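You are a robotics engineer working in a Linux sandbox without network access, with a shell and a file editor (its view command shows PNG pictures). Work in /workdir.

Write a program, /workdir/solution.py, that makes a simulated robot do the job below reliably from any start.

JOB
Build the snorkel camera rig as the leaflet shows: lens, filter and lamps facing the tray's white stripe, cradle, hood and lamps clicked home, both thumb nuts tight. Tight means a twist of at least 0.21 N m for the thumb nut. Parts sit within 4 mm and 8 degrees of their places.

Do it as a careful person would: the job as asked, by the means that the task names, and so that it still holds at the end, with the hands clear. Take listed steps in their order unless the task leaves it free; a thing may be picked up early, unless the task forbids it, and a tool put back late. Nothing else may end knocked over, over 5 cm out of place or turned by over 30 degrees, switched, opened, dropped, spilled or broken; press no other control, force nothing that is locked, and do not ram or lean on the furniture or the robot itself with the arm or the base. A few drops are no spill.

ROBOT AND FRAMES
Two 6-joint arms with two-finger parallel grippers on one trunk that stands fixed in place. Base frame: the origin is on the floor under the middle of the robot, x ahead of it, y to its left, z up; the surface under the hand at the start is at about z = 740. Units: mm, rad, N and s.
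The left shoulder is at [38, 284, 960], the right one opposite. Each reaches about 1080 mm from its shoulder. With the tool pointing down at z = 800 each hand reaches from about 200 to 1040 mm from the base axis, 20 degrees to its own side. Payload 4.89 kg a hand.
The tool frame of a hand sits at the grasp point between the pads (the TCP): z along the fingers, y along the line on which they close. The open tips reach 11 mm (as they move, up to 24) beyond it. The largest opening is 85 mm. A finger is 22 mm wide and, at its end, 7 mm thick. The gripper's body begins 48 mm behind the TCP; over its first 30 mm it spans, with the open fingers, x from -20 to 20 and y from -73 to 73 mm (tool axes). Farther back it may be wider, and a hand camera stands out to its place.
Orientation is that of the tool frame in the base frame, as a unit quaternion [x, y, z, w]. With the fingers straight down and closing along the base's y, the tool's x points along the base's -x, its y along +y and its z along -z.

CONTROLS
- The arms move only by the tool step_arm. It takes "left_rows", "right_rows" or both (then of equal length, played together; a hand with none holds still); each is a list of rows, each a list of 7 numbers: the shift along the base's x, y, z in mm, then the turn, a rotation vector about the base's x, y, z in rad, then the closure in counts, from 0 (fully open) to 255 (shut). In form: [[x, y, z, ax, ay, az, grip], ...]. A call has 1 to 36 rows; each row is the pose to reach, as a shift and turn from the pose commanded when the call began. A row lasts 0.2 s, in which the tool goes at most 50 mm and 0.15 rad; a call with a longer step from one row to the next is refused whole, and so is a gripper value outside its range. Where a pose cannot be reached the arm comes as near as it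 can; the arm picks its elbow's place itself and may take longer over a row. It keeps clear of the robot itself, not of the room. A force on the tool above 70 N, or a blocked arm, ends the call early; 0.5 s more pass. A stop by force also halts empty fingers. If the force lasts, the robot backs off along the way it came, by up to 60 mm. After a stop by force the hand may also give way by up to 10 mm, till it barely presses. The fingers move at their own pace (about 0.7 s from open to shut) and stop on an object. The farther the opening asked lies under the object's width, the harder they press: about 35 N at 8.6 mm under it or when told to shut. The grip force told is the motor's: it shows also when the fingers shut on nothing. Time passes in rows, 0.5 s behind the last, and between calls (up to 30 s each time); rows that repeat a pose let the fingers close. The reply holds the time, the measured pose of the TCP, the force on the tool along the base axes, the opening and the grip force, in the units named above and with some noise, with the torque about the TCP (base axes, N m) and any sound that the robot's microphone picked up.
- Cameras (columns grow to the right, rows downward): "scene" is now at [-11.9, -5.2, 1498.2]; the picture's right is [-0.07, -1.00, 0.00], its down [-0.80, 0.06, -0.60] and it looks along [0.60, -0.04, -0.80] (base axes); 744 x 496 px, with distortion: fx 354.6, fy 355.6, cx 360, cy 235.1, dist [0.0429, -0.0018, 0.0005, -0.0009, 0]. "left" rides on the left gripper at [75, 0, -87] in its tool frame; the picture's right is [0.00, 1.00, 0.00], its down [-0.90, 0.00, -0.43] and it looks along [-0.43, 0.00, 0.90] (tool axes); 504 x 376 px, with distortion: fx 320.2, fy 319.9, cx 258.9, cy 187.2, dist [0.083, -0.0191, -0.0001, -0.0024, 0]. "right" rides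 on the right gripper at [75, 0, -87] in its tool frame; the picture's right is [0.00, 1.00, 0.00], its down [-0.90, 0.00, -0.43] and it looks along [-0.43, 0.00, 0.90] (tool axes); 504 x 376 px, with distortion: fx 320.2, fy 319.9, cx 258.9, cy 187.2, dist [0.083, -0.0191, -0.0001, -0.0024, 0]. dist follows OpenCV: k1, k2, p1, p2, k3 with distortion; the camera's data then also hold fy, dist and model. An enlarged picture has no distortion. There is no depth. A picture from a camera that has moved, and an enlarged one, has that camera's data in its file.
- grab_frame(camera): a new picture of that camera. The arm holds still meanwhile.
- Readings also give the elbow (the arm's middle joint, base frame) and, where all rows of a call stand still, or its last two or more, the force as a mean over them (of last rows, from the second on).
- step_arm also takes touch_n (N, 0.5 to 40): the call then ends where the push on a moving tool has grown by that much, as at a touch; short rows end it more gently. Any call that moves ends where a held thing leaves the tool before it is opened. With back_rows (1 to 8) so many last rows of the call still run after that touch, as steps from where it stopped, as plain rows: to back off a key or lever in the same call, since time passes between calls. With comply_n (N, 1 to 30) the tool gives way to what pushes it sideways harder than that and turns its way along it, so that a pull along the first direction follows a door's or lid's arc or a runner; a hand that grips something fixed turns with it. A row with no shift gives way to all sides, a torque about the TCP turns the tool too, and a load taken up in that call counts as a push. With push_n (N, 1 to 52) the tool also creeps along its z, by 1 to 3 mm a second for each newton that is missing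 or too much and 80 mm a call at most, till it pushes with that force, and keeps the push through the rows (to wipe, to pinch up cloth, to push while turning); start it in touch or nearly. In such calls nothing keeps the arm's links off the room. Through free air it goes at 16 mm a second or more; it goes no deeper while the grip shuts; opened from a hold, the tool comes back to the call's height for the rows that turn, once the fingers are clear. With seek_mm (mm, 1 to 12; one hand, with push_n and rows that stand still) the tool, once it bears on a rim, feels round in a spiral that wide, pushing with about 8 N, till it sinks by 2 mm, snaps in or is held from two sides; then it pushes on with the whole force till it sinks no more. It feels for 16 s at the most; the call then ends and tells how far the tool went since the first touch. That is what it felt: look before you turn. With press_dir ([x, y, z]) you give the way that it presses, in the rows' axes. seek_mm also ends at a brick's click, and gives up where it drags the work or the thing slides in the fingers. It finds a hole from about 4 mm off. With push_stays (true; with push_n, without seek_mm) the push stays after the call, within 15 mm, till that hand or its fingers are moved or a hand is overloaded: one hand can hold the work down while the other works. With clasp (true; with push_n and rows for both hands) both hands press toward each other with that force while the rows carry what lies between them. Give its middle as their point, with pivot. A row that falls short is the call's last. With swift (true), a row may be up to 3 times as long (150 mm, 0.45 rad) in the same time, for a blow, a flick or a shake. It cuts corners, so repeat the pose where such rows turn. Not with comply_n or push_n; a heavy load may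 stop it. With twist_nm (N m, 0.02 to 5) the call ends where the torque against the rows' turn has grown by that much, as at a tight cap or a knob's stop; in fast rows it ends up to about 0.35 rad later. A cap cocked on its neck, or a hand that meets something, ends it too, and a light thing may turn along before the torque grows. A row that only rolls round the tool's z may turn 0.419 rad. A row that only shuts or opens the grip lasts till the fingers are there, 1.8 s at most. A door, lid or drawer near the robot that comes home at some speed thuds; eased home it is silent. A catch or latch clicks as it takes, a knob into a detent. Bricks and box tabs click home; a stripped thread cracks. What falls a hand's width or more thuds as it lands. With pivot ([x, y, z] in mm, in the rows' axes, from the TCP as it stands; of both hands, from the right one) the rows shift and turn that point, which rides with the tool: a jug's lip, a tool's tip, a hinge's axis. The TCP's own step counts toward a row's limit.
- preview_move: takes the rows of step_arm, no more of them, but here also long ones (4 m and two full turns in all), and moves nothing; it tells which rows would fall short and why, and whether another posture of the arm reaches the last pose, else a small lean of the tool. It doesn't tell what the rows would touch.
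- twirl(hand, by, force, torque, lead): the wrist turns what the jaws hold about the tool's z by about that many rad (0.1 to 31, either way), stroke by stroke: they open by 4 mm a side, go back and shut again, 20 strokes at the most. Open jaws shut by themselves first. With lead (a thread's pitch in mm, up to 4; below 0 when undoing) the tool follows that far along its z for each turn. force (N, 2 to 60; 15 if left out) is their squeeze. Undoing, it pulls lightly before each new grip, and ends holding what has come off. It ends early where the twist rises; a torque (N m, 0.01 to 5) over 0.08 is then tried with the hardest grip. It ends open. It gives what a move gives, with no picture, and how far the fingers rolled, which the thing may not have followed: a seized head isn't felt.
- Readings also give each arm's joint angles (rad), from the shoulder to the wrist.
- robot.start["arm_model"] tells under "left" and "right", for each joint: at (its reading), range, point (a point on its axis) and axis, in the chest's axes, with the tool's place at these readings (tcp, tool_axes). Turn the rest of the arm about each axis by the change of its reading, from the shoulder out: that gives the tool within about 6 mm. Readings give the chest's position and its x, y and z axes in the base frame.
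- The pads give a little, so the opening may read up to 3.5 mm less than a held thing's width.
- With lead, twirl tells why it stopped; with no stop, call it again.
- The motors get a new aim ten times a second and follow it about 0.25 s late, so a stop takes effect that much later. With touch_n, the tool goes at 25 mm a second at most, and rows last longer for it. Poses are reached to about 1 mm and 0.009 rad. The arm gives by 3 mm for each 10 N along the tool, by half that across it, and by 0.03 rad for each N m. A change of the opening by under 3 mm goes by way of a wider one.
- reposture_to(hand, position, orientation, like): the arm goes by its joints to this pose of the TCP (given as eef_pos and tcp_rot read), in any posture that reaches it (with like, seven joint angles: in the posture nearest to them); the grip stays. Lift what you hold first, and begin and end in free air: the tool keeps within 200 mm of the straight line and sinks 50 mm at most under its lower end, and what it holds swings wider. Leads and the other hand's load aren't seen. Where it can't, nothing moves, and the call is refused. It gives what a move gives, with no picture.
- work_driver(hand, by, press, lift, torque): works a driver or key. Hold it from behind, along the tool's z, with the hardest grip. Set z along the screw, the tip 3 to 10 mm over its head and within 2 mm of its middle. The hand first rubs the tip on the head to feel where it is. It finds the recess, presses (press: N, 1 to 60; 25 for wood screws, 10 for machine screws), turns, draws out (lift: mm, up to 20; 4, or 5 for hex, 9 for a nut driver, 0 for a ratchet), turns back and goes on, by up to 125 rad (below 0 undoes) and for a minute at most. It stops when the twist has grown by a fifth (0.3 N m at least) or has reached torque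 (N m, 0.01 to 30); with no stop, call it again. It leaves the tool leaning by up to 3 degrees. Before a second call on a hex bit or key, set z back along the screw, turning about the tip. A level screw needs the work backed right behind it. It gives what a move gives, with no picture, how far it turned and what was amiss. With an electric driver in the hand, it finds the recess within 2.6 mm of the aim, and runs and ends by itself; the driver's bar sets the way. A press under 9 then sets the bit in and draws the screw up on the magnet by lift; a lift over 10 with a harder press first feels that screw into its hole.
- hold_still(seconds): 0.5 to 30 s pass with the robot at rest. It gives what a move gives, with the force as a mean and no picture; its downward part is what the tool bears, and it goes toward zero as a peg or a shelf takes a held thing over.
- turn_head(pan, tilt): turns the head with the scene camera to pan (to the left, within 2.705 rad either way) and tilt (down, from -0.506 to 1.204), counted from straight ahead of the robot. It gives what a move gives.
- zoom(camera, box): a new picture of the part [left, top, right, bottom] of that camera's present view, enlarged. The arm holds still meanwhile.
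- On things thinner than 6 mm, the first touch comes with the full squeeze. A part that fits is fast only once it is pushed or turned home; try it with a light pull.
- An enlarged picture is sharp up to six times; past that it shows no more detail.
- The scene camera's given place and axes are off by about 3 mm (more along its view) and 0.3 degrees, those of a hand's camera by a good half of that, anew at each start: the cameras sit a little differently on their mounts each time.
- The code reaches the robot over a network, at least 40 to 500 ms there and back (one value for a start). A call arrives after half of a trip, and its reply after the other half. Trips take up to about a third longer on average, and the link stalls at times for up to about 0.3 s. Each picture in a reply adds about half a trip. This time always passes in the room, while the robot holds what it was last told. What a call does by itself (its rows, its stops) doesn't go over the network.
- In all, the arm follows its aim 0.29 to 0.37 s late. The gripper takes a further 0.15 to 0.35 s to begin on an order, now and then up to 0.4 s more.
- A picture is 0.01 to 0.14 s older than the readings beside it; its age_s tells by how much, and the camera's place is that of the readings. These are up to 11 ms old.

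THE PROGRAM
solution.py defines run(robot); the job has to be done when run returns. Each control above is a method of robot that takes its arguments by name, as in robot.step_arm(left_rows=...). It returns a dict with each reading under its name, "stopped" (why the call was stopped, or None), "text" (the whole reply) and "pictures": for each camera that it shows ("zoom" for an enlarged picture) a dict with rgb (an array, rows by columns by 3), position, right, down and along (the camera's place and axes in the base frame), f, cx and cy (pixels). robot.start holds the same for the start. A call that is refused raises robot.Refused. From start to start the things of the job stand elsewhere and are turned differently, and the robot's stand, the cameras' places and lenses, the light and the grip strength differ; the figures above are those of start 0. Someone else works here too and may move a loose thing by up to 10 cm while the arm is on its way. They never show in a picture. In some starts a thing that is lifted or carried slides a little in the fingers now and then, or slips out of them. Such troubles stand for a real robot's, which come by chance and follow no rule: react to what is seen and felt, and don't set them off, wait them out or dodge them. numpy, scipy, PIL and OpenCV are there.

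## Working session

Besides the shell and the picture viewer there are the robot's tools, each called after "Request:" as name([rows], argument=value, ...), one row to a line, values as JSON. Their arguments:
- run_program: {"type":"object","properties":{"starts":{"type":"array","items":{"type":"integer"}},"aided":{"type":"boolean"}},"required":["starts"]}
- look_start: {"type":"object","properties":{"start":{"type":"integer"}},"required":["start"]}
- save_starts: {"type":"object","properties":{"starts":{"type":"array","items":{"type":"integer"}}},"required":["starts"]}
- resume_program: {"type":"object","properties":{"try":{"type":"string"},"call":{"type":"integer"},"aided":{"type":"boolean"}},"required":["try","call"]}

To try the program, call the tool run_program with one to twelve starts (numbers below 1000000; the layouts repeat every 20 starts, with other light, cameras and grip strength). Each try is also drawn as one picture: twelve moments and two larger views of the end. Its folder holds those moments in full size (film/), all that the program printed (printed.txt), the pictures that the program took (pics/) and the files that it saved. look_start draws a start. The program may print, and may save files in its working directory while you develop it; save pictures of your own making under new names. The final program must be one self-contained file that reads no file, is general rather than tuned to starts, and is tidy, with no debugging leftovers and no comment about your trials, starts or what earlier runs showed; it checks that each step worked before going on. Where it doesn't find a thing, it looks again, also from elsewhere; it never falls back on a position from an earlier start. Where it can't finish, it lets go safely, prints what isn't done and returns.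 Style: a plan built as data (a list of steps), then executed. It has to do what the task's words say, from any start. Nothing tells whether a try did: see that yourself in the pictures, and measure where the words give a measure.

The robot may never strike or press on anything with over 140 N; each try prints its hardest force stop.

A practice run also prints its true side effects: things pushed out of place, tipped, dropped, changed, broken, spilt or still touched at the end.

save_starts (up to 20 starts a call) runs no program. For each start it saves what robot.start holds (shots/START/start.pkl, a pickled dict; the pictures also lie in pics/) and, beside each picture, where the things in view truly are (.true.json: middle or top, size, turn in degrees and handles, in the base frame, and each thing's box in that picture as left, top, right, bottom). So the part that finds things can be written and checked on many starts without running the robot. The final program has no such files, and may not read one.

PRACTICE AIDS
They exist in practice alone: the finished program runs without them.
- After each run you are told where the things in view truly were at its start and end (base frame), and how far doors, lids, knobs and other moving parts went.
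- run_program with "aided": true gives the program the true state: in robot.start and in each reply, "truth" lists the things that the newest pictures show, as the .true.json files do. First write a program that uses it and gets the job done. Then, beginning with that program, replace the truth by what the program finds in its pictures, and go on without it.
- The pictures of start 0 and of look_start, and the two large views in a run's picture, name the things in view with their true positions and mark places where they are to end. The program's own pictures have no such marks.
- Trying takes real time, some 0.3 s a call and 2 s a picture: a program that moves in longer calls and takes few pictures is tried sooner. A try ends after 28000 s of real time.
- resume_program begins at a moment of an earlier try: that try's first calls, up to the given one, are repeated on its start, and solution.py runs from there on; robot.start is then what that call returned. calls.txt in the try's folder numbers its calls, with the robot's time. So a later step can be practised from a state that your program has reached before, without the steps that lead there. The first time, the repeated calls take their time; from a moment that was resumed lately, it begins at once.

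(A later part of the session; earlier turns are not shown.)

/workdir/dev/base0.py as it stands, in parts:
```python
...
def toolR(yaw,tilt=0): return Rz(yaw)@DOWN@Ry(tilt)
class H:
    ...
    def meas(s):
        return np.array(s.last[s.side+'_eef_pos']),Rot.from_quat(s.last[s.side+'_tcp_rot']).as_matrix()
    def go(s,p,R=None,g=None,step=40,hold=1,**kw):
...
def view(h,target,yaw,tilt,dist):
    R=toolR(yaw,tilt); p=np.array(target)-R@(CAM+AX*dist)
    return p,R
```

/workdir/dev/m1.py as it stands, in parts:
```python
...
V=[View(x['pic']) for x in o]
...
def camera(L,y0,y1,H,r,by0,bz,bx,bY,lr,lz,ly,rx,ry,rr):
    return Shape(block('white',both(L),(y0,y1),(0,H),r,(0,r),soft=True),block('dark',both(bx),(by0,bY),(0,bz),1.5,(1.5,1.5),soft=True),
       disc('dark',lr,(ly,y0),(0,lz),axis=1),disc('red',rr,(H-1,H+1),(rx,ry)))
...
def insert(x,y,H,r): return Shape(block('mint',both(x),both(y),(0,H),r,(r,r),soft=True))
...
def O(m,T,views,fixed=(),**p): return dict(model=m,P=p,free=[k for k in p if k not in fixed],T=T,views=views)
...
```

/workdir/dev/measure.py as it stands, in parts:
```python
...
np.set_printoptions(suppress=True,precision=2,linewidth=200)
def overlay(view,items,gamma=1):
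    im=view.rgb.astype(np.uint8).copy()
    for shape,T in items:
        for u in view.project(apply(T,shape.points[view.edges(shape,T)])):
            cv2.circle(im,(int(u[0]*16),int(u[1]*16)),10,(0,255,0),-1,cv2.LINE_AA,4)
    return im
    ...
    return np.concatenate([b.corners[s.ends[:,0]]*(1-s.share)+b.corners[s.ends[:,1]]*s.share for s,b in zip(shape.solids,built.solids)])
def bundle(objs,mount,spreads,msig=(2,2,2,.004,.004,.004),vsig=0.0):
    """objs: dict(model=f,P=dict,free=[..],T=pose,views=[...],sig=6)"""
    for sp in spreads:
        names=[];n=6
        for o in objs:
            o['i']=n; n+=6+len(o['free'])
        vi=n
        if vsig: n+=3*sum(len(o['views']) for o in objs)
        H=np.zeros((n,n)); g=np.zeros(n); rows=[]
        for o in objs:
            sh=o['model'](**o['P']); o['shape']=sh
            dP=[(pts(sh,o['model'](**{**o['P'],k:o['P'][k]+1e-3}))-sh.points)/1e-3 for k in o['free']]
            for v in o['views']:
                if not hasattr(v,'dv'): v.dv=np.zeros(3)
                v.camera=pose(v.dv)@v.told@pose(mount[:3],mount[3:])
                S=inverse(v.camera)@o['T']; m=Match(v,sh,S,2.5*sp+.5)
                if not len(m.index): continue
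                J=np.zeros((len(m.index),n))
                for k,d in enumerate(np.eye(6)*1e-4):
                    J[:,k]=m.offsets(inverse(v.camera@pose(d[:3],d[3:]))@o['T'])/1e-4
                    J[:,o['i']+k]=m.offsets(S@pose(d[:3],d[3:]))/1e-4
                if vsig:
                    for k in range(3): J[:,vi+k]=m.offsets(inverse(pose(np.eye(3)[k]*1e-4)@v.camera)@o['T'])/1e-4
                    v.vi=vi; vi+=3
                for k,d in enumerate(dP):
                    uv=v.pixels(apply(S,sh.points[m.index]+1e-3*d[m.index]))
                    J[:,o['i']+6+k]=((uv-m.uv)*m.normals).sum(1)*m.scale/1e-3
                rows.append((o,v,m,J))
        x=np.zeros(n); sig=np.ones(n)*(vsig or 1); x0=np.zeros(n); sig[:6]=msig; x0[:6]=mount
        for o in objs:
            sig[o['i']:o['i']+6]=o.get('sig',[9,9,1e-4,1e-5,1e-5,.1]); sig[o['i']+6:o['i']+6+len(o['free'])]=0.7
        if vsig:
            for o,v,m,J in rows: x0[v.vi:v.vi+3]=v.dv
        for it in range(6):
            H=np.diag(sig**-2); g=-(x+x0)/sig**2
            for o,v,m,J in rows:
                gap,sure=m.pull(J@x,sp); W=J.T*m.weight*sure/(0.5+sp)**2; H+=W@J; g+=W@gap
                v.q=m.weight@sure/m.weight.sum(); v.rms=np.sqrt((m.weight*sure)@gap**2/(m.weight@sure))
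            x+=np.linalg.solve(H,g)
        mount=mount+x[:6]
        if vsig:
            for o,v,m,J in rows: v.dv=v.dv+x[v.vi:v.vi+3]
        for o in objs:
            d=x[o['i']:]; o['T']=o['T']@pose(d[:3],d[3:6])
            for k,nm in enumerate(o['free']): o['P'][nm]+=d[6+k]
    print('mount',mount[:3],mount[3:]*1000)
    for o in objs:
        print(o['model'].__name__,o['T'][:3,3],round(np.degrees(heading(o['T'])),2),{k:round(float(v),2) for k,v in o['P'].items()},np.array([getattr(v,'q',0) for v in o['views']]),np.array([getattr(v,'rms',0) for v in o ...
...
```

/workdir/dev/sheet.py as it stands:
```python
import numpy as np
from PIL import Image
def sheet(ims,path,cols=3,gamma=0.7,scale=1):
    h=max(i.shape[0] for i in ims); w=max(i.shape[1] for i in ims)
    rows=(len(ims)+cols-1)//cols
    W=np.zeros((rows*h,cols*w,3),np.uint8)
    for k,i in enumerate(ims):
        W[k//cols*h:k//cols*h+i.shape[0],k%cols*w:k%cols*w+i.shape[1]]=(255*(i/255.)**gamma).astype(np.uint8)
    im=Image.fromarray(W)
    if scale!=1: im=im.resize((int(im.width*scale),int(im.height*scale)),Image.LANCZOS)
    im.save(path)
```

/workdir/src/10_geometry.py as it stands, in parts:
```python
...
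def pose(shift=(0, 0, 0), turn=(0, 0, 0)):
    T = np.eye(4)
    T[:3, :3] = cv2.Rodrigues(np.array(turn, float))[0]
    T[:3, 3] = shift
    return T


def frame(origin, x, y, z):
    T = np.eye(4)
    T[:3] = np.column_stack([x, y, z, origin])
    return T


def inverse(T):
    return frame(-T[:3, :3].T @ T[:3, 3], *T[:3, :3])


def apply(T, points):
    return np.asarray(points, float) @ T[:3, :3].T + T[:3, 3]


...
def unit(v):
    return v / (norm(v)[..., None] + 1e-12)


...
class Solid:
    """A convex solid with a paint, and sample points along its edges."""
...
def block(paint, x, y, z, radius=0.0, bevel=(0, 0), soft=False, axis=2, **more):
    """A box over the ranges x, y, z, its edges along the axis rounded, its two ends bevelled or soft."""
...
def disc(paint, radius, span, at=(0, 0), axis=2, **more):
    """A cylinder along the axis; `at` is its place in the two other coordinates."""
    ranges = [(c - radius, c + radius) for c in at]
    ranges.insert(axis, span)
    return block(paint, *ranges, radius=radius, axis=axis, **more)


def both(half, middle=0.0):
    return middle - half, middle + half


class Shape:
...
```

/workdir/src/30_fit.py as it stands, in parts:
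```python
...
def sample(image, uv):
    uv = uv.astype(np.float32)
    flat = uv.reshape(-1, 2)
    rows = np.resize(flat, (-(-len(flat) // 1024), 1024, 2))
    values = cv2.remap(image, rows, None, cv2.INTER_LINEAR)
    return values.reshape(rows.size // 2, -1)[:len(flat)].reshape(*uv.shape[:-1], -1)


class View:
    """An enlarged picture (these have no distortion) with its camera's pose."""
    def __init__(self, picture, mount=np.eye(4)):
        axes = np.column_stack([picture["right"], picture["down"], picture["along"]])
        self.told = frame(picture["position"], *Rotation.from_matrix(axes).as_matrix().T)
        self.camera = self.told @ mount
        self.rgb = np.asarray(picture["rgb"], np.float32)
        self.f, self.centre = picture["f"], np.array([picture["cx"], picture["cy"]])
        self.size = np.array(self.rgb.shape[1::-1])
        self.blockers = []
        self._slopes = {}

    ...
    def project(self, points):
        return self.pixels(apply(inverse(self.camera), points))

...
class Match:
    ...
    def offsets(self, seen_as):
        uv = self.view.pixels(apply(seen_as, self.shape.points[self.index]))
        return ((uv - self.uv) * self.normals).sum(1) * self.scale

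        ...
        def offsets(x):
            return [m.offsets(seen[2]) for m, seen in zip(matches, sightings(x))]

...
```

View /workdir/pics/a.png

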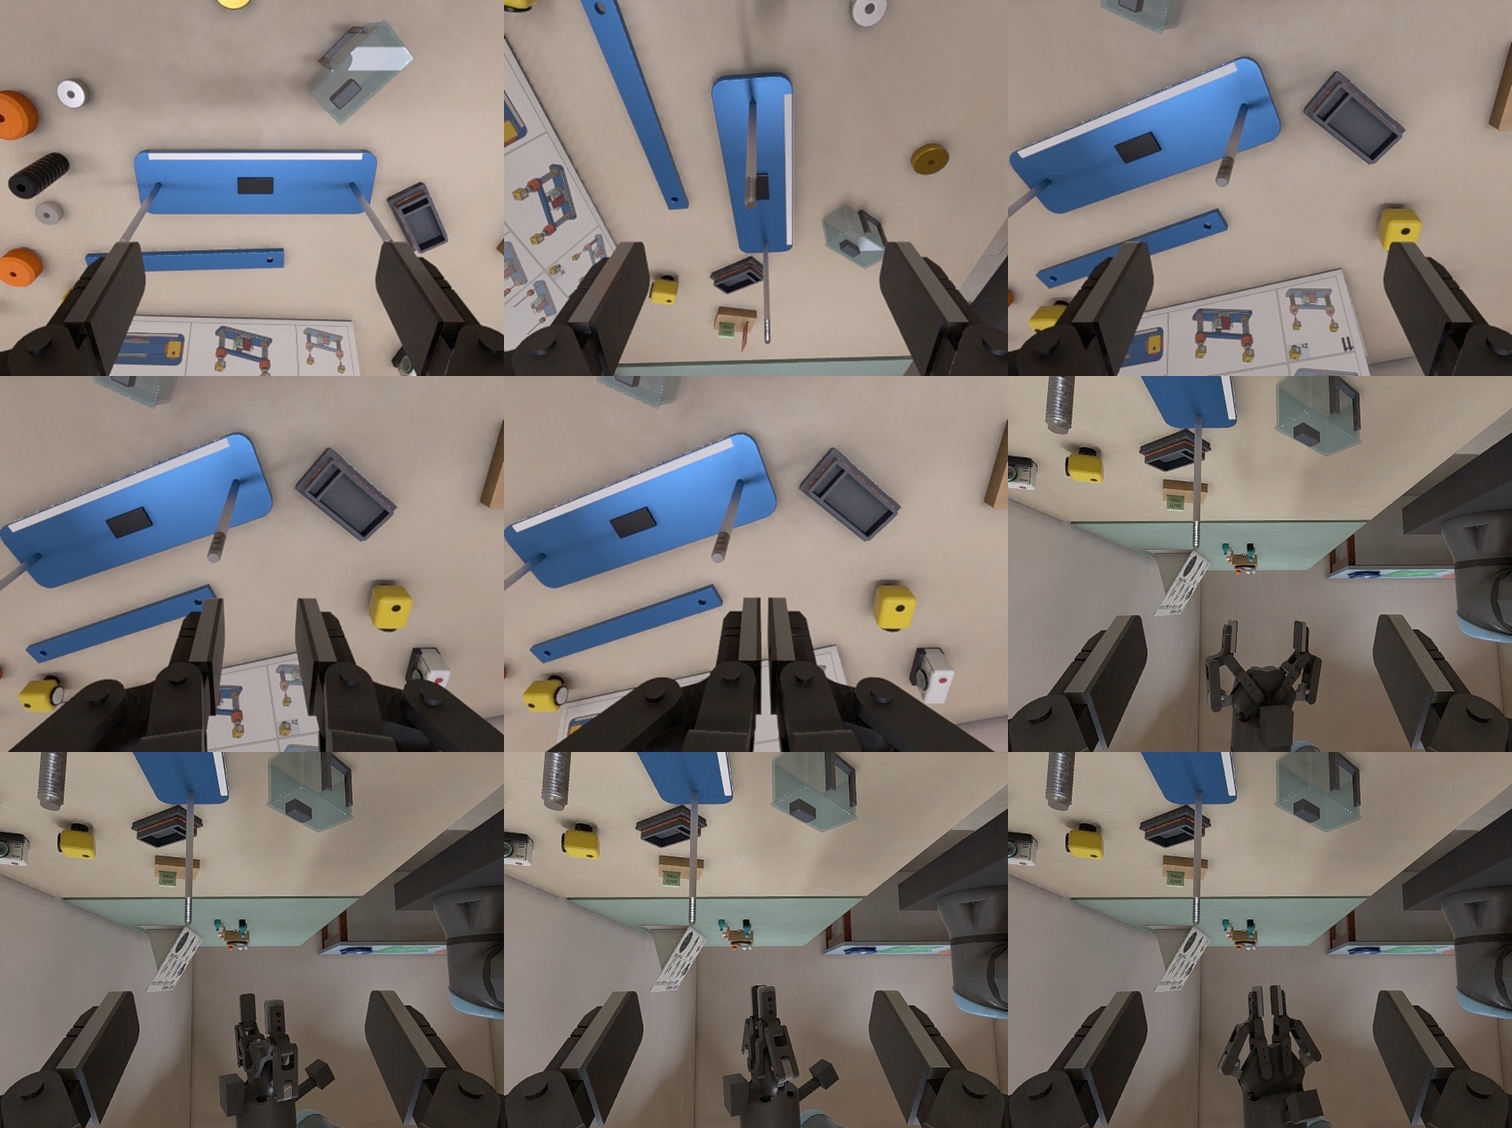

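```bash
cd /workdir; cat > dev/m2.py <<'EOF'
exec(open('/workdir/dev/measure.py').read())
o=pickle.load(open('/workdir/runs/005_start0/orbit.pkl','rb'))
ims=[]
for i,plane in((14,'x'),(15,'y'),(12,'y')):
    v=View(o[i]['pic']); p,R=o[i]['other']; T=frame(p,*R.T)
    a,b=np.meshgrid(np.arange(-110,110,.5),np.arange(-170,40,.5))
    P=np.stack([a,0*a,b] if plane=='x' else [0*a,a,b],-1)
    im=sample(v.rgb,v.project(apply(T,P))); im=(255*(im/255)**.55).astype(np.uint8).copy()
    for k in range(-100,110,20): im[::4,int((k+110)*2)]=(255,0,0) if k==0 else (0,255,0)
    for k in range(-160,40,20): im[int((k+170)*2),::4]=(255,0,0) if k==0 else (0,255,0)
    ims.append(im); print(apply(inverse(T),v.camera[:3,3]))
sheet(ims,'/workdir/pics/a.png',gamma=1)
EOF
python3 dev/m2.py
cat > dev/m3.py <<'EOF'
exec(open('/workdir/dev/m1.py').read().split("if __name__")[0])
o5=pickle.load(open('/workdir/runs/005_start0/orbit.pkl','rb'))
V5=[View(x['pic']) for x in o5[:8]]
def cradle(bx,by,bz,fx,fy,fz,wx,wy,wz,wr,px0,px1,py,sx0,sx1,pz,oz0,oz1,oo,stx,stz0,stz1):
    return Shape(block('dark',both(bx),both(by),(0,bz),3),block('dark',both(fx),both(fy),(bz,fz)),block('dark',both(wx),both(wy),(fz,wz),wr),
      block('orange',both(wx+oo),both(wy+oo),(oz0,oz1),wr+oo),block('white',both(stx),(-by-.3,-by+1),(stz0,stz1)),
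      block('dark',(px0,px1),both(py),(pz,wz),hollow=True),block('dark',(sx0,sx1),both(py),(pz,wz),hollow=True))
cr=O(cradle,P(621.45,222.85,-148.45),V[0:5],fixed=['wz','fx','bz','bx','by','oz0','oz1','oo'],bx=46,by=24,bz=6,fx=46,fy=24,fz=10,wx=41,wy=20,wz=24,wr=4,px0=-37.3,px1=24.2,py=16.6,sx0=27.4,sx1=37.3,pz=10,oz0=13,oz1=15,oo=.4,stx=30,stz0=1,stz1=7.5)
tr=O(tray,P(579.2,2,-94.55),V[15:25],fixed=['ph','L','W','b'],L=145,W=42,r=15,h=14,b=1.5,sx=21.5,sy=10.5,sh=18,px=118,pr=4,ph=164,pb=1.2,wx=125,wy0=-41,wy1=-33)
tr2=dict(tr); tr2['T']=P(569,10,-90); tr2['views']=V5; tr2['P']=dict(tr['P'])
m=np.array([-2.2,-2.1,0,-.002,0,.001])
m=bundle([cr,tr,tr2],m,[1.5,1,.7,.5,.5,.3,.3,.3])
sheet([overlay(v,[(cr['shape'],cr['T'])]) for v in V[1:2]]+[overlay(V[i],[(tr['shape'],tr['T'])]) for i in(16,22)],'/workdir/pics/b.png')
m=bundle([cr,tr,tr2],m,[.3,.3,.2],vsig=.5)
print(np.array([v.dv for v in cr['views']+tr['views']+V5]).T)
pickle.dump(m,open('/workdir/dev/mountL0.pkl','wb'))
EOF
python3 dev/m3.py
```

```text
[-152.82 -390.58   55.49]
[ 393.14 -156.97    6.48]
[-388.73  158.07   51.39]
mount [-3.49 -1.87  1.24] [-1.69  3.42 -0.27]
cradle [621.45 222.9  740.  ] -148.34 {'bx': 46.0, 'by': 24.0, 'bz': 6.0, 'fx': 46.0, 'fy': 24.35, 'fz': 10.09, 'wx': 40.9, 'wy': 19.83, 'wz': 24.0, 'wr': 4.34, 'px0': -37.2, 'px1': 24.17, 'py': 16.62, 'sx0': 27.43, 'sx1': 37.81, 'pz': 10.48, 'oz0': 13.0, 'oz1': 15.0, 'oo': 0.4, 'stx': 30.24, 'stz0': 1.64, 'stz1': 8.26} [0.83 0.81 0.83 0.81 0.8 ] [0.15 0.15 0.16 0.18 0.18]
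tray [579.44   2.43 740.  ] -94.45 {'L': 145.0, 'W': 42.0, 'r': 15.41, 'h': 14.43, 'b': 1.5, 'sx': 21.54, 'sy': 10.45, 'sh': 18.81, 'px': 117.74, 'pr': 3.94, 'ph': 164.0, 'pb': 0.99, 'wx': 125.15, 'wy0': -41.14, 'wy1': -33.18} [0.72 0.7  0.84 0.67 0.7  0.78 0.76 0.77 0.77 0.81] [0.21 0.25 0.14 0.22 0.27 0.25 0.25 0.19 0.21 0.19]
tray [569.71  10.03 740.  ] -89.88 {'L': 145.0, 'W': 42.0, 'r': 14.96, 'h': 13.6, 'b': 1.5, 'sx': 22.2, 'sy': 11.15, 'sh': 16.3, 'px': 118.38, 'pr': 3.86, 'ph': 164.0, 'pb': 1.06, 'wx': 125.92, 'wy0': -41.24, 'wy1': -33.21} [0.77 0.76 0.75 0.78 0.64 0.65 0.59 0.72] [0.52 0.6  0.55 0.64 0.39 0.41 0.37 0.28]
mount [-3.15 -2.43  1.37] [-2.09  2.14  2.17]
cradle [621.34 222.79 740.  ] -148.51 {'bx': 46.0, 'by': 24.0, 'bz': 6.0, 'fx': 46.0, 'fy': 24.44, 'fz': 10.12, 'wx': 41.02, 'wy': 19.88, 'wz': 24.0, 'wr': 4.66, 'px0': -37.3, 'px1': 24.14, 'py': 16.63, 'sx0': 27.5, 'sx1': 37.71, 'pz': 10.46, 'oz0': 13.0, 'oz1': 15.0, 'oo': 0.4, 'stx': 30.28, 'stz0': 1.62, 'stz1': 8.25} [0.78 0.77 0.78 0.74 0.77] [0.14 0.13 0.16 0.17 0.14]
tray [578.89   2.27 740.  ] -94.55 {'L': 145.0, 'W': 42.0, 'r': 15.57, 'h': 13.11, 'b': 1.5, 'sx': 21.59, 'sy': 10.53, 'sh': 17.35, 'px': 117.75, 'pr': 3.93, 'ph': 164.0, 'pb': 0.96, 'wx': 125.03, 'wy0': -40.84, 'wy1': -33.06} [0.72 0.73 0.82 0.71 0.78 0.79 0.69 0.74 0.73 0.78] [0.15 0.11 0.11 0.12 0.11 0.14 0.21 0.12 0.13 0.09]
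tray [569.81   9.9  740.  ] -90.03 {'L': 145.0, 'W': 42.0, 'r': 14.81, 'h': 12.87, 'b': 1.5, 'sx': 22.13, 'sy': 11.07, 'sh': 15.75, 'px': 118.44, 'pr': 3.88, 'ph': 164.0, 'pb': 1.32, 'wx': 125.94, 'wy0': -41.35, 'wy1': -33.37} [0.78 0.76 0.76 0.8  0.68 0.69 0.63 0.74] [0.48 0.54 0.54 0.58 0.36 0.31 0.25 0.28]
[[-0.24 -0.05  0.42 -0.04 -0.08 -0.03  0.1   0.42  0.02  0.22 -0.2  -0.38  0.22 -0.06 -0.31  0.95 -0.11  0.13 -0.33  0.15  0.15 -1.04  0.1 ]
 [-0.25 -0.07  0.05  0.23  0.04 -0.29 -0.02 -0.23 -0.14  1.   -0.32 -0.   -0.03  0.23 -0.19 -0.   -0.92 -0.23  0.26 -0.14  1.45  0.33 -0.75]
 [ 0.69  0.59  0.72  0.22  0.31 -0.42 -1.19  0.86 -1.19  0.17  0.33 -0.75  0.14  0.21  0.17 -1.39  0.7   0.32 -0.63 -0.78  1.28 -1.73  0.41]]
```

View /workdir/pics/a.png

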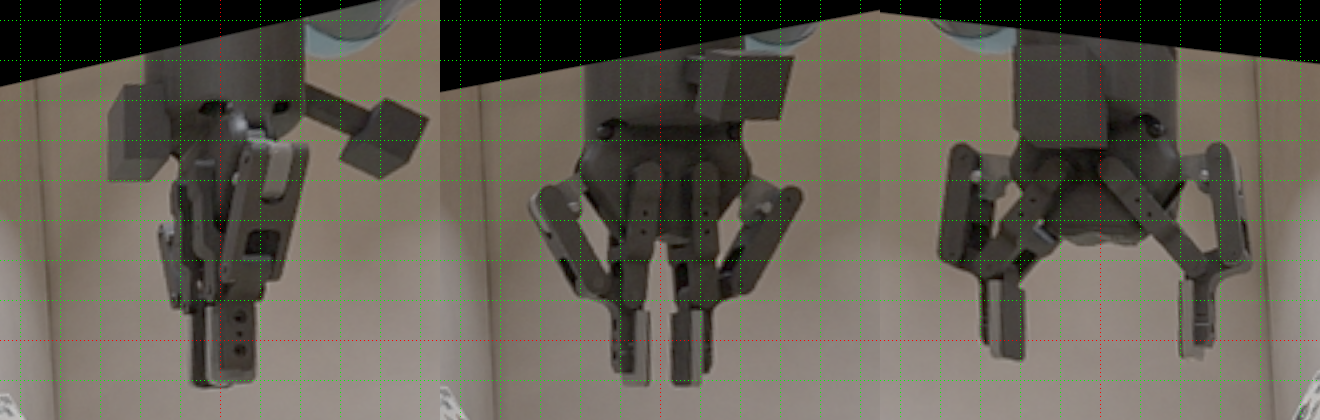

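```bash
cd /workdir; cat > src/21_gripper.py <<'EOF'
# The hand, in its tool frame.
LENS_MOUNT = frame((75, 0, -87.5), Y, unit(np.array([-0.9028, 0, -0.43])), unit(np.array([-0.43, 0, 0.9028])))
PALM = [block("hand", both(20), both(40), (-100, -48)),
        block("hand", (-56, -28), both(19), (-130, -79)),
        disc("hand", 41, (-205, -100))]
LENS_BOX = Solid(apply(LENS_MOUNT, list(itertools.product(both(19), both(18), (-32, -0.5)))), "hand")


def fingertip(opening):
    """How far the tips reach beyond the TCP at this opening."""
    return np.sqrt(57.15 ** 2 - (opening / 2 - 5.2) ** 2) - 32.6


def fingers(opening):
    inner, tip = opening / 2, fingertip(opening)
    link = [(inner + 2, tip - 38), (inner + 30, tip - 45), (72, 0.37 * (85 - opening) - 98), (8, -95)]
    solids = []
    for s in (-1, 1):
        solids += [block("hand", both(11), sorted((s * inner, s * (inner + 7.5))), (tip - 38, tip)),
                   block("hand", both(9), sorted((s * (inner + 7), s * (inner + 15))), (tip - 42, tip - 6)),
                   Solid(np.array([(x, s * y, z) for x in both(19.5) for y, z in link]), "hand")]
    return solids


EOF
cat > dev/m3.py <<'EOF'
exec(open('/workdir/dev/m1.py').read().split("if __name__")[0]); exec(open('/workdir/src/21_gripper.py').read())
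o5=pickle.load(open('/workdir/runs/005_start0/orbit.pkl','rb'))
V5=[View(x['pic']) for x in o5[:8]]
F=Shape(*[Solid(s.corners.mean(0)+(s.corners-s.corners.mean(0))*1.25,'h') for s in fingers(85)])
for v in V5: v.blockers=[(F,v.told@inverse(LENS_MOUNT))]
def tray(L,W,r,h,b,sx,sy,sh,px,pr,ph,pb,wx,wy0,wy1,py,so,wz0,wz1):
    return Shape(block('blue',both(L),both(W),(0,h),r,(b,b),soft=True),block('dark',both(sx),both(sy,so),(h,sh),1.,(0,1.),soft=True),block('white',both(wx),(wy0,wy1),(h-1,h+.2)),block('white',both(wx),(-W-.2,-W+1),(wz0,wz1)),
      *[disc('steel',pr,(h,ph),(s*px,py),bevel=(0,pb)) for s in(-1,1)])
cr=O(cradle,P(621.45,222.85,-148.45),V[0:5],fixed=['wz','fx','bz','bx','by','oz0','oz1','oo'],bx=46,by=24,bz=6,fx=46,fy=24,fz=10,wx=41,wy=20,wz=24,wr=4,px0=-37.3,px1=24.2,py=16.6,sx0=27.4,sx1=37.3,pz=10,oz0=13,oz1=15,oo=.4,stx=30,stz0=1,stz1=7.5)
tr=O(tray,P(579.2,2,-94.55),V[15:25],fixed=['ph','L','W','b'],L=145,W=42,r=15,h=12,b=1.5,sx=22,sy=11,sh=16,px=118,pr=4,ph=164,pb=1.2,wx=125,wy0=-41,wy1=-33,py=0,so=0,wz0=3,wz1=9)
tr2=dict(tr); tr2['T']=P(569,10,-90); tr2['views']=V5; tr2['P']=dict(tr['P'])
m=np.array([-2.2,-2.1,0,-.002,0,.001])
if __name__=='__main__':
  m=bundle([cr,tr,tr2],m,[1.5,1,1,.7,.5,.5,.3,.3,.3])
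  sheet([overlay(V5[i],[(tr2['shape'],tr2['T'])]) for i in(0,4,5)]+[overlay(V[i],[(tr['shape'],tr['T'])]) for i in(16,18,22)],'/workdir/pics/b.png')
  m=bundle([cr,tr,tr2],m,[.3,.3,.2],vsig=.5)
  print(np.array([v.dv for v in cr['views']+tr['views']+V5]).T)
  pickle.dump(m,open('/workdir/dev/mountL0.pkl','wb'))
EOF
python3 dev/m3.py
```

```text
mount [-3.23 -2.28 -0.54] [-2.87  2.31 -0.29]
cradle [621.41 222.88 740.  ] -148.37 {'bx': 46.0, 'by': 24.0, 'bz': 6.0, 'fx': 46.0, 'fy': 24.49, 'fz': 10.05, 'wx': 41.2, 'wy': 19.98, 'wz': 24.0, 'wr': 4.46, 'px0': -37.43, 'px1': 24.29, 'py': 16.71, 'sx0': 27.58, 'sx1': 37.98, 'pz': 10.46, 'oz0': 13.0, 'oz1': 15.0, 'oo': 0.4, 'stx': 30.4, 'stz0': 0.07, 'stz1': 7.95} [0.82 0.81 0.82 0.8  0.82] [0.16 0.17 0.17 0.16 0.16]
tray [579.82   2.08 740.  ] -94.41 {'L': 145.0, 'W': 42.0, 'r': 17.55, 'h': 14.13, 'b': 1.5, 'sx': 21.29, 'sy': 10.23, 'sh': 19.91, 'px': 117.75, 'pr': 3.97, 'ph': 164.0, 'pb': 1.0, 'wx': 125.19, 'wy0': -41.56, 'wy1': -33.67, 'py': -0.25, 'so': -0.66, 'wz0': 1.92, 'wz1': 10.41} [0.82 0.85 0.85 0.83 0.76 0.78 0.75 0.82 0.76 0.8 ] [0.21 0.14 0.14 0.17 0.18 0.24 0.28 0.18 0.22 0.2 ]
tray [570.24  10.04 740.  ] -89.93 {'L': 145.0, 'W': 42.0, 'r': 14.08, 'h': 13.19, 'b': 1.5, 'sx': 21.8, 'sy': 10.64, 'sh': 18.56, 'px': 118.85, 'pr': 3.85, 'ph': 164.0, 'pb': 0.82, 'wx': 126.56, 'wy0': -41.83, 'wy1': -33.75, 'py': -0.86, 'so': -0.85, 'wz0': -1.57, 'wz1': 12.88} [0.82 0.8  0.81 0.81 0.77 0.81 0.76 0.78] [0.46 0.52 0.48 0.53 0.31 0.3  0.32 0.28]
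mount [-3.14 -1.84 -0.52] [-1.72  2.09  0.54]
cradle [621.48 222.83 740.  ] -148.42 {'bx': 46.0, 'by': 24.0, 'bz': 6.0, 'fx': 46.0, 'fy': 24.54, 'fz': 10.06, 'wx': 41.15, 'wy': 19.98, 'wz': 24.0, 'wr': 4.65, 'px0': -37.51, 'px1': 24.25, 'py': 16.7, 'sx0': 27.55, 'sx1': 37.86, 'pz': 10.41, 'oz0': 13.0, 'oz1': 15.0, 'oo': 0.4, 'stx': 30.41, 'stz0': 0.07, 'stz1': 8.07} [0.79 0.77 0.77 0.75 0.78] [0.14 0.13 0.17 0.15 0.13]
tray [580.28   2.1  740.  ] -94.47 {'L': 145.0, 'W': 42.0, 'r': 16.64, 'h': 14.17, 'b': 1.5, 'sx': 21.14, 'sy': 10.13, 'sh': 20.27, 'px': 118.04, 'pr': 3.96, 'ph': 164.0, 'pb': 0.95, 'wx': 125.21, 'wy0': -41.77, 'wy1': -33.96, 'py': -0.76, 'so': -0.78, 'wz0': 1.46, 'wz1': 10.09} [0.82 0.75 0.86 0.79 0.82 0.8  0.73 0.84 0.74 0.79] [0.11 0.12 0.08 0.1  0.12 0.07 0.17 0.1  0.11 0.09]
tray [570.3   10.03 740.  ] -89.96 {'L': 145.0, 'W': 42.0, 'r': 13.73, 'h': 12.74, 'b': 1.5, 'sx': 21.77, 'sy': 10.7, 'sh': 17.93, 'px': 119.02, 'pr': 3.88, 'ph': 164.0, 'pb': 0.82, 'wx': 126.7, 'wy0': -41.9, 'wy1': -33.83, 'py': -0.77, 'so': -0.86, 'wz0': -2.02, 'wz1': 12.51} [0.83 0.8  0.81 0.81 0.78 0.83 0.78 0.81] [0.42 0.49 0.44 0.51 0.3  0.22 0.24 0.2 ]
[[-0.19  0.28  0.11 -0.02 -0.18 -0.15 -0.22  0.36 -0.42 -0.35 -0.13  0.71  0.03 -0.14  0.31  0.4   0.05  0.4  -0.21 -0.01  0.04 -0.64 -0.03]
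 [-0.25 -0.13  0.09  0.05  0.24  0.37 -0.59  0.07  0.64 -0.3  -0.34 -0.29  0.08  0.34  0.02  0.13 -0.99 -0.32 -0.26  0.15  1.15  0.72 -0.58]
 [-0.06 -0.31  0.06 -0.24 -0.63 -0.65  0.99  0.01  0.86 -0.44  0.4   0.44 -0.03  0.04 -0.2  -0.8   0.64  0.26  0.24 -0.58  0.79 -1.48  0.45]]
```

View /workdir/pics/b.png

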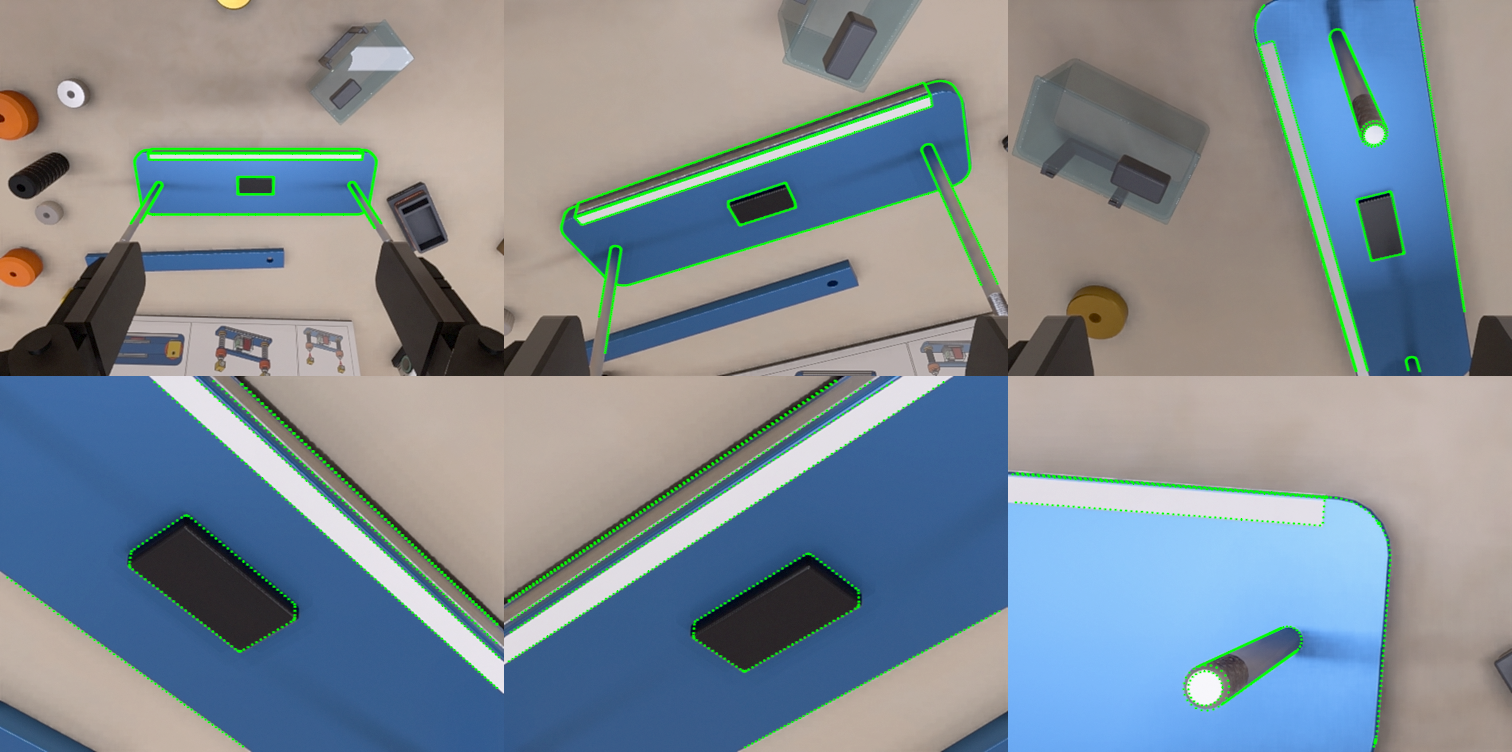

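```bash
cd /workdir; ls runs/003_start0/pics; cat > dev/m4.py <<'EOF'
import json,cv2,numpy as np
np.set_printoptions(suppress=True,precision=4)
def load(p): 
    j=json.load(open(p+'.json')); j['g']=cv2.imread(p+'.png',0).astype(np.float32); return j
def cmp(a,z):
    h,w=z['g'].shape; u,v=np.meshgrid(np.arange(w),np.arange(h))
    P=np.stack([(u-z['cx'])/z['f'],(v-z['cy'])/z['f'],np.ones_like(u)],-1).reshape(-1,3)
    K=np.array([[a['f'],0,a['cx']],[0,a['fy'],a['cy']],[0,0,1]])
    uv=cv2.projectPoints(P,np.zeros(3),np.zeros(3),K,np.array(a['dist'],float))[0].reshape(h,w,2).astype(np.float32)
    A=cv2.remap(a['g'],uv,None,cv2.INTER_CUBIC); s=z['f']/a['f']
    B=cv2.GaussianBlur(z['g'],(0,0),0.6*s)
    cc,W=cv2.findTransformECC(B,A,np.eye(2,3,dtype=np.float32),cv2.MOTION_AFFINE,(3,200,1e-7),None,1)
    c=np.array([w/2,h/2,1]); print(round(s,2),round(cc,4),W[:,:2].ravel(),'centre shift (orig px)',(W@c-c[:2])/s, 'zoom px',W@c-c[:2])
import glob
f=sorted(glob.glob('runs/003_start0/pics/00[1-9]*.png')); print(f)
cmp(load(f[0][:-4]),load(f[1][:-4]))
a=load('runs/002_start0/pics/000_scene')
for i in range(1,12): cmp(a,load(f'runs/002_start0/pics/{i:03d}_zoom'))
EOF
python3 dev/m4.py; cat runs/005_start0/pics/001_zoom.json
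```

```text
000_left.json
000_left.png
000_right.json
000_right.png
000_scene.json
000_scene.png
003_left.json
003_left.png
004_zoom.json
004_zoom.png
['runs/003_start0/pics/003_left.png', 'runs/003_start0/pics/004_zoom.png']
2.01 0.9956 [ 1.0006  0.0001 -0.0003  1.0011] centre shift (orig px) [-0.1806 -0.0225] zoom px [-0.3639 -0.0453]
4.15 0.9854 [ 1.0006 -0.0007  0.0002  1.0002] centre shift (orig px) [-0.1888 -0.2777] zoom px [-0.7833 -1.1522]
8.32 0.9868 [ 1.0003 -0.0013  0.0001  1.0011] centre shift (orig px) [-0.2709 -0.3246] zoom px [-2.2532 -2.6999]
8.3 0.987 [ 0.9995 -0.      0.0001  0.9992] centre shift (orig px) [-0.2515 -0.3535] zoom px [-2.0883 -2.9352]
8.3 0.9879 [1.0016 0.     0.0009 0.9997] centre shift (orig px) [-0.3125 -0.4086] zoom px [-2.5949 -3.3928]
8.3 0.9896 [ 0.9999 -0.0014  0.0002  1.0008] centre shift (orig px) [-0.2437 -0.3162] zoom px [-2.0212 -2.6227]
4.97 0.9847 [ 0.9996 -0.0005 -0.0007  0.9999] centre shift (orig px) [-0.2452 -0.3447] zoom px [-1.2189 -1.7139]
6.29 0.9902 [1.0004 0.0001 0.0011 0.9911] centre shift (orig px) [-0.3188 -0.4689] zoom px [-2.005  -2.9494]
6.22 0.9815 [ 1.0037 -0.0047  0.0016  0.9997] centre shift (orig px) [-0.2701 -0.4609] zoom px [-1.6801 -2.8677]
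6.26 0.9866 [1.0004 0.0003 0.0015 0.9973] centre shift (orig px) [-0.2445 -0.3694] zoom px [-1.5298 -2.3108]
5.58 0.9864 [0.9961 0.0073 0.0025 0.9928] centre shift (orig px) [-0.1891 -0.3898] zoom px [-1.0558 -2.1764]
9.14 0.9915 [1.0025 0.0028 0.0036 1.0007] centre shift (orig px) [-0.3673 -0.4809] zoom px [-3.3583 -4.3967]cat: runs/005_start0/pics/001_zoom.json: No such file or directory
```

```bash
cd /workdir; sed -i 's/np.array(\[picture\["cx"\], picture\["cy"\]\])/np.array([picture["cx"], picture["cy"]]) - 0.5/' src/30_fit.py
python3 - <<'EOF'
s=open('/workdir/dev/measure.py').read()
s=s.replace("names=[];n=6","names=[];n=10").replace("msig=(2,2,2,.004,.004,.004)","msig=(2,2,2,.004,.004,.004,1e-6,1e-6,1e-6,1e-6)")
s=s.replace("sig[:6]=msig; x0[:6]=mount","sig[:10]=msig; x0[:10]=mount").replace("mount=mount+x[:6]","mount=mount+x[:10]")
s=s.replace("v.camera=pose(v.dv)@v.told@pose(mount[:3],mount[3:])","v.camera=pose(v.dv)@v.told@pose(mount[:3],mount[3:6]); v.k=mount[6:].copy()")
s=s.replace("                if vsig:\n                    for k in range(3): J","                for k in range(4):\n                    v.k[k]+=1e-5; J[:,6+k]=m.offsets(S)/1e-5; v.k[k]-=1e-5\n                if vsig:\n                    for k in range(3): J")
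s=s.replace("def overlay","""def _pix(self,local):
    q=local[...,:2]/np.maximum(local[...,2:],1); k=getattr(self,'k',np.zeros(4))
    return self.f*(q*(1+k[0]+k[1]*(q**2).sum(-1,keepdims=True))+k[2:4])+self.centre
View.pixels=_pix
def overlay""")
open('/workdir/dev/measure.py','w').write(s)
s=open('/workdir/dev/m3.py').read()
s=s.split("m=np.array")[0]+"""
m=np.array([-2.2,-2.1,0,-.002,0,.001,0,0,0,0])
ms=(2,2,2,.004,.004,.004,.02,.02,.02,.02)
if __name__=='__main__':
  m=bundle([cr,tr,tr2],m,[1.5,1,1,.7,.5,.5,.3,.3,.3],msig=ms)
  m=bundle([cr,tr,tr2],m,[.3,.3,.2],vsig=.5,msig=ms)
  print(np.array([v.dv for v in cr['views']+tr['views']+V5]).T)
  pickle.dump(m,open('/workdir/dev/mountL0.pkl','wb'))
"""
open('/workdir/dev/m3.py','w').write(s)
EOF
python3 dev/m3.py
```

```text
mount [-2.29 -1.46  0.81] [ 1.19  6.31  1.36 -9.5  55.88  7.72 -0.7 ]
cradle [621.45 222.92 740.  ] -148.55 {'bx': 46.0, 'by': 24.0, 'bz': 6.0, 'fx': 46.0, 'fy': 24.58, 'fz': 9.97, 'wx': 41.35, 'wy': 20.08, 'wz': 24.0, 'wr': 4.56, 'px0': -37.44, 'px1': 24.47, 'py': 16.75, 'sx0': 27.77, 'sx1': 38.26, 'pz': 10.34, 'oz0': 13.0, 'oz1': 15.0, 'oo': 0.4, 'stx': 30.59, 'stz0': 1.19, 'stz1': 8.04} [0.81 0.78 0.82 0.81 0.82] [0.19 0.21 0.16 0.18 0.16]
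tray [579.53   1.83 740.  ] -94.57 {'L': 145.0, 'W': 42.0, 'r': 17.3, 'h': 13.97, 'b': 1.5, 'sx': 21.58, 'sy': 10.5, 'sh': 19.35, 'px': 117.89, 'pr': 3.97, 'ph': 164.0, 'pb': 0.98, 'wx': 124.85, 'wy0': -41.63, 'wy1': -33.72, 'py': -0.39, 'so': -0.32, 'wz0': 1.55, 'wz1': 10.14} [0.8  0.85 0.84 0.86 0.79 0.7  0.43 0.84 0.79 0.8 ] [0.18 0.15 0.18 0.1  0.19 0.2  0.21 0.13 0.15 0.19]
tray [570.19  10.06 740.  ] -90.06 {'L': 145.0, 'W': 42.0, 'r': 14.54, 'h': 13.14, 'b': 1.5, 'sx': 21.96, 'sy': 10.6, 'sh': 18.61, 'px': 118.71, 'pr': 3.83, 'ph': 164.0, 'pb': 1.07, 'wx': 126.55, 'wy0': -41.88, 'wy1': -33.78, 'py': -0.83, 'so': -0.83, 'wz0': -1.88, 'wz1': 12.81} [0.83 0.8  0.81 0.81 0.79 0.77 0.76 0.76] [0.4  0.46 0.45 0.48 0.3  0.33 0.29 0.3 ]
mount [-2.59 -1.88 -2.23] [-1.36  5.87  1.27 -2.8  69.43  6.45  0.79]
cradle [621.38 222.8  740.  ] -148.5 {'bx': 46.0, 'by': 24.0, 'bz': 6.0, 'fx': 46.0, 'fy': 24.77, 'fz': 10.18, 'wx': 41.32, 'wy': 20.11, 'wz': 24.0, 'wr': 4.51, 'px0': -37.8, 'px1': 24.6, 'py': 16.88, 'sx0': 27.61, 'sx1': 38.33, 'pz': 10.31, 'oz0': 13.0, 'oz1': 15.0, 'oo': 0.4, 'stx': 30.87, 'stz0': 1.35, 'stz1': 8.04} [0.77 0.75 0.8  0.74 0.77] [0.15 0.16 0.16 0.14 0.15]
tray [579.36   1.83 740.  ] -94.5 {'L': 145.0, 'W': 42.0, 'r': 16.82, 'h': 13.65, 'b': 1.5, 'sx': 21.81, 'sy': 10.77, 'sh': 18.64, 'px': 117.97, 'pr': 3.98, 'ph': 164.0, 'pb': 0.93, 'wx': 125.03, 'wy0': -41.61, 'wy1': -33.75, 'py': -0.37, 'so': -0.34, 'wz0': 1.14, 'wz1': 9.75} [0.83 0.85 0.83 0.85 0.84 0.8  0.72 0.83 0.76 0.79] [0.13 0.1  0.14 0.1  0.12 0.09 0.11 0.14 0.11 0.08]
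tray [570.23  10.01 740.  ] -90.03 {'L': 145.0, 'W': 42.0, 'r': 14.41, 'h': 12.74, 'b': 1.5, 'sx': 21.84, 'sy': 10.71, 'sh': 18.01, 'px': 119.0, 'pr': 3.86, 'ph': 164.0, 'pb': 1.2, 'wx': 126.61, 'wy0': -41.97, 'wy1': -33.87, 'py': -0.68, 'so': -0.78, 'wz0': -2.24, 'wz1': 12.43} [0.84 0.81 0.82 0.82 0.8  0.81 0.77 0.79] [0.35 0.45 0.39 0.46 0.29 0.24 0.24 0.22]
[[-0.28  0.95  0.12  0.14 -0.92  0.57 -0.2   0.05  0.06  0.48 -0.69  0.36 -0.28 -0.28 -0.07  0.32  0.15  0.39 -0.16  0.12 -0.15 -0.47 -0.2 ]
 [-0.41 -0.67  0.09  0.46  0.53 -0.83 -0.14 -0.06  0.32  0.81 -0.32 -0.43  0.19  0.54 -0.07 -0.19 -0.73 -0.13 -0.1  -0.04  1.17  0.62 -0.61]
 [ 0.25 -0.79  1.28 -0.35 -0.87  0.67 -0.46 -0.05 -0.48  0.54  0.61  0.57  0.11 -0.09  0.03 -0.87 -0.06  0.01  0.3  -0.5   1.   -0.87  0.67]]
```

```bash
cd /workdir; python3 - <<'EOF'
import pickle
o5=pickle.load(open('/workdir/runs/005_start0/orbit.pkl','rb'))
for i in (0,4): print({k:(v if k!='rgb' else v.shape) for k,v in o5[i]['pic'].items() if k not in('position','right','down','along')})
import sys; sys.path.insert(0,'dev')
from sheet import *
import cv2
o=pickle.load(open('/workdir/runs/004_start0/orbit.pkl','rb'))
a=o[16]['pic']['rgb'][0:150,230:430]; b=o[15]['pic']['rgb'][0:150,60:260]; c=o[0]['pic']['rgb'][226:376,300:500]; d=o[1]['pic']['rgb'][30:180,90:290]
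e=o[6]['pic']['rgb'][226:376,0:200]; f=o[18]['pic']['rgb'][160:310,170:370]
sheet([cv2.resize(x,None,fx=2.5,fy=2.5,interpolation=cv2.INTER_CUBIC) for x in (a,b,c,d,e,f)],'pics/a.png',gamma=.55)
EOF
```

```text
{'f': 328.3, 'cx': 253.7, 'cy': 187.3, 'age_s': 0.035, 'rgb': (376, 504, 3)}
{'f': 536.3, 'cx': 262.1, 'cy': 226.7, 'age_s': 0.022, 'rgb': (376, 504, 3)}
```

View /workdir/pics/a.png

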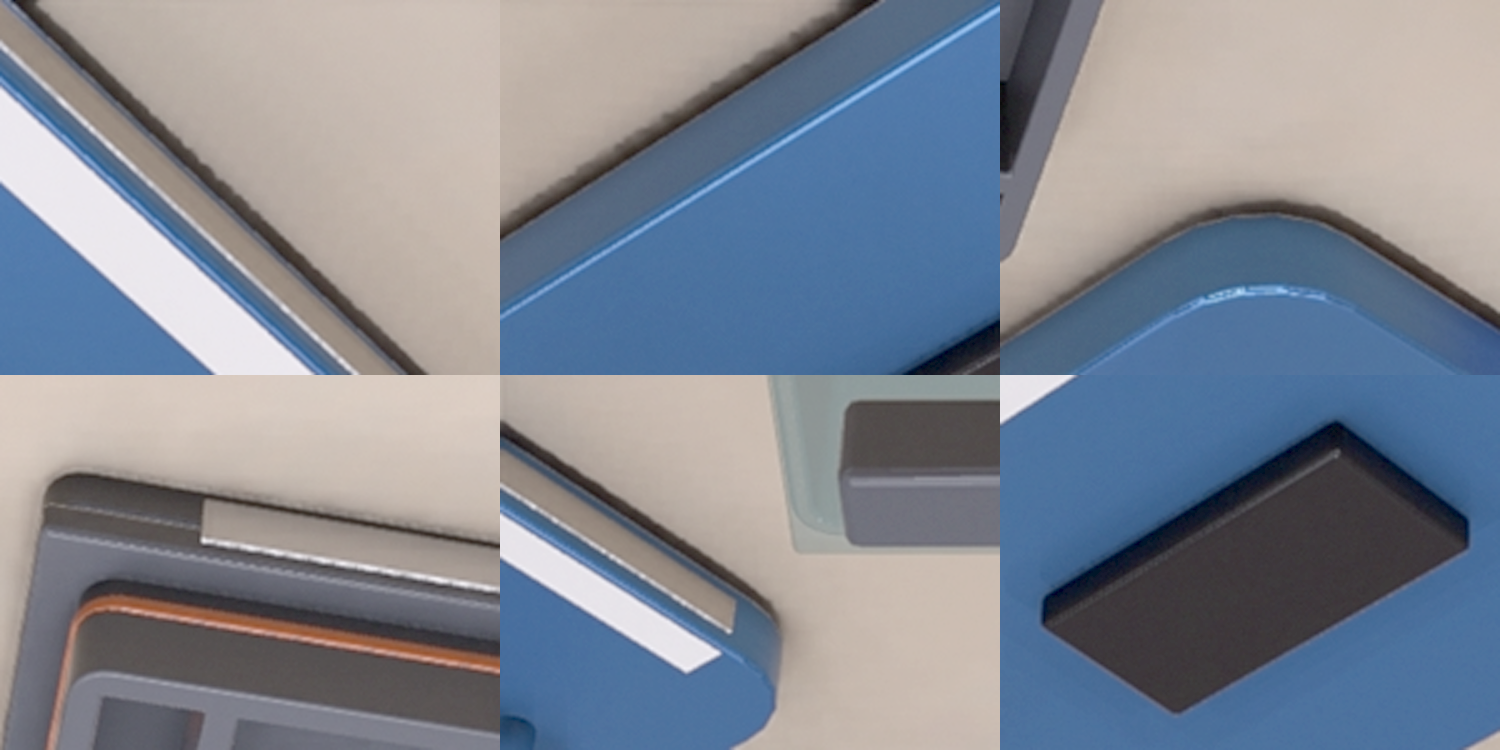

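```bash
cd /workdir; cat dev/base0.py > solution.py; cat >> solution.py <<'EOF'
import sys
def shot(robot,h,box,name,out):
    p,R=h.meas()
    r=robot.zoom(camera=h.side,box=box); c=r['pictures']['zoom']
    out.append(dict(name=name,side=h.side,pic=c,p=p,R=R,truth=r.get('truth'),last=h.last))
def run(robot):
    sys.stdout=open('log.txt','w')
    L=H(robot,'left'); Rr=H(robot,'right'); out=[]
    Rr.go([450,-550,1050])
    t=[900,-20,880]
    for yaw,tilt,d in [(0,-.4,330),(0.7,-.4,330),(0,-.1,330),(-.7,-.3,330),(0,-.5,260),(-.5,-.1,400),(0.5,-.2,280),(0,.2,300),(-1.2,0,300),(-2.2,.45,330),(-1,0.45,330),(1,0.45,330)]:
        L.go(*view(L,t,yaw,tilt,d),hold=2)
        shot(robot,L,[0,0,504,376],'leaf',out)
        shot(robot,L,[150,90,354,243],'leaf',out)
    L.go([600,350,1080],toolR(0))
    L.go([800,450,950],toolR(-1.57,-.8))
    shot(robot,L,[0,0,504,376],'side',out)
    pickle.dump(out,open('orbit.pkl','wb'))
    sys.stdout.flush()
EOF
```

```text
(no output)
```

Request:
run_program(starts=[0], aided=true)

```text
start 0: the program ran to its end; ended at 45 s after 40 calls; force stops 0; side effects: none; picture: runs/006_start0/film.png
truly, at the start (base frame, mm): camera tray middle [569.0, 10.0, 822.0], turned -90.0 degrees; snorkel camera middle [882.0, 264.0, 761.0], turned -18.0 degrees; anti-fog insert middle [663.0, 387.0, 766.0], turned -107.0 degrees; dive filter middle [626.0, 398.0, 775.0], turned -107.0 degrees; bridge bar middle [691.0, -87.0, 745.0], turned -88.0 degrees; trim weight middle [416.0, -406.0, 746.0], turned -162.0 degrees; hand grip middle [772.0, -408.0, 776.0], turned 144.0 degrees; foam float middle [484.0, -263.0, 754.0], turned -165.0 degrees; trim weight middle [359.0, -12.0, 746.0], turned 68.0 degrees; hand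 grip middle [546.0, -232.0, 776.0], turned -2.0 degrees; foam float middle [696.0, -317.0, 754.0], turned 93.0 degrees; housing cradle middle [621.0, 223.0, 752.0], turned -148.0 degrees; housing hood middle [435.0, 108.0, 771.0], turned -44.0 degrees; thumb nut middle [461.0, -189.0, 747.0], turned -73.0 degrees; dive lamp middle [751.0, -238.0, 761.0], turned 163.0 degrees; thumb nut middle [613.0, -257.0, 747.0], turned 23.0 degrees
truly, at the end (base frame, mm): camera tray middle [569.0, 10.0, 822.0], turned -90.0 degrees; snorkel camera middle [882.0, 264.0, 761.0], turned -18.0 degrees; anti-fog insert middle [663.0, 387.0, 766.0], turned -107.0 degrees; dive filter middle [626.0, 398.0, 775.0], turned -107.0 degrees; bridge bar middle [691.0, -87.0, 745.0], turned -88.0 degrees; trim weight middle [416.0, -406.0, 746.0], turned -162.0 degrees; hand grip middle [772.0, -408.0, 776.0], turned 144.0 degrees; foam float middle [484.0, -263.0, 754.0], turned -165.0 degrees; trim weight middle [359.0, -12.0, 746.0], turned 68.0 degrees; hand grip middle [546.0, -232.0, 776.0], turned -2.0 degrees; foam float middle [696.0, -317.0, 754.0], turned 93.0 degrees; housing cradle middle [621.0, 223.0, 752.0], turned -148.0 degrees; housing hood middle [435.0, 108.0, 771.0], turned -44.0 degrees; thumb nut middle [461.0, -189.0, 747.0], turned -73.0 degrees; dive lamp middle [751.0, -238.0, 761.0], turned 163.0 degrees; thumb nut middle [613.0, -257.0, 747.0], turned 23.0 degrees
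```

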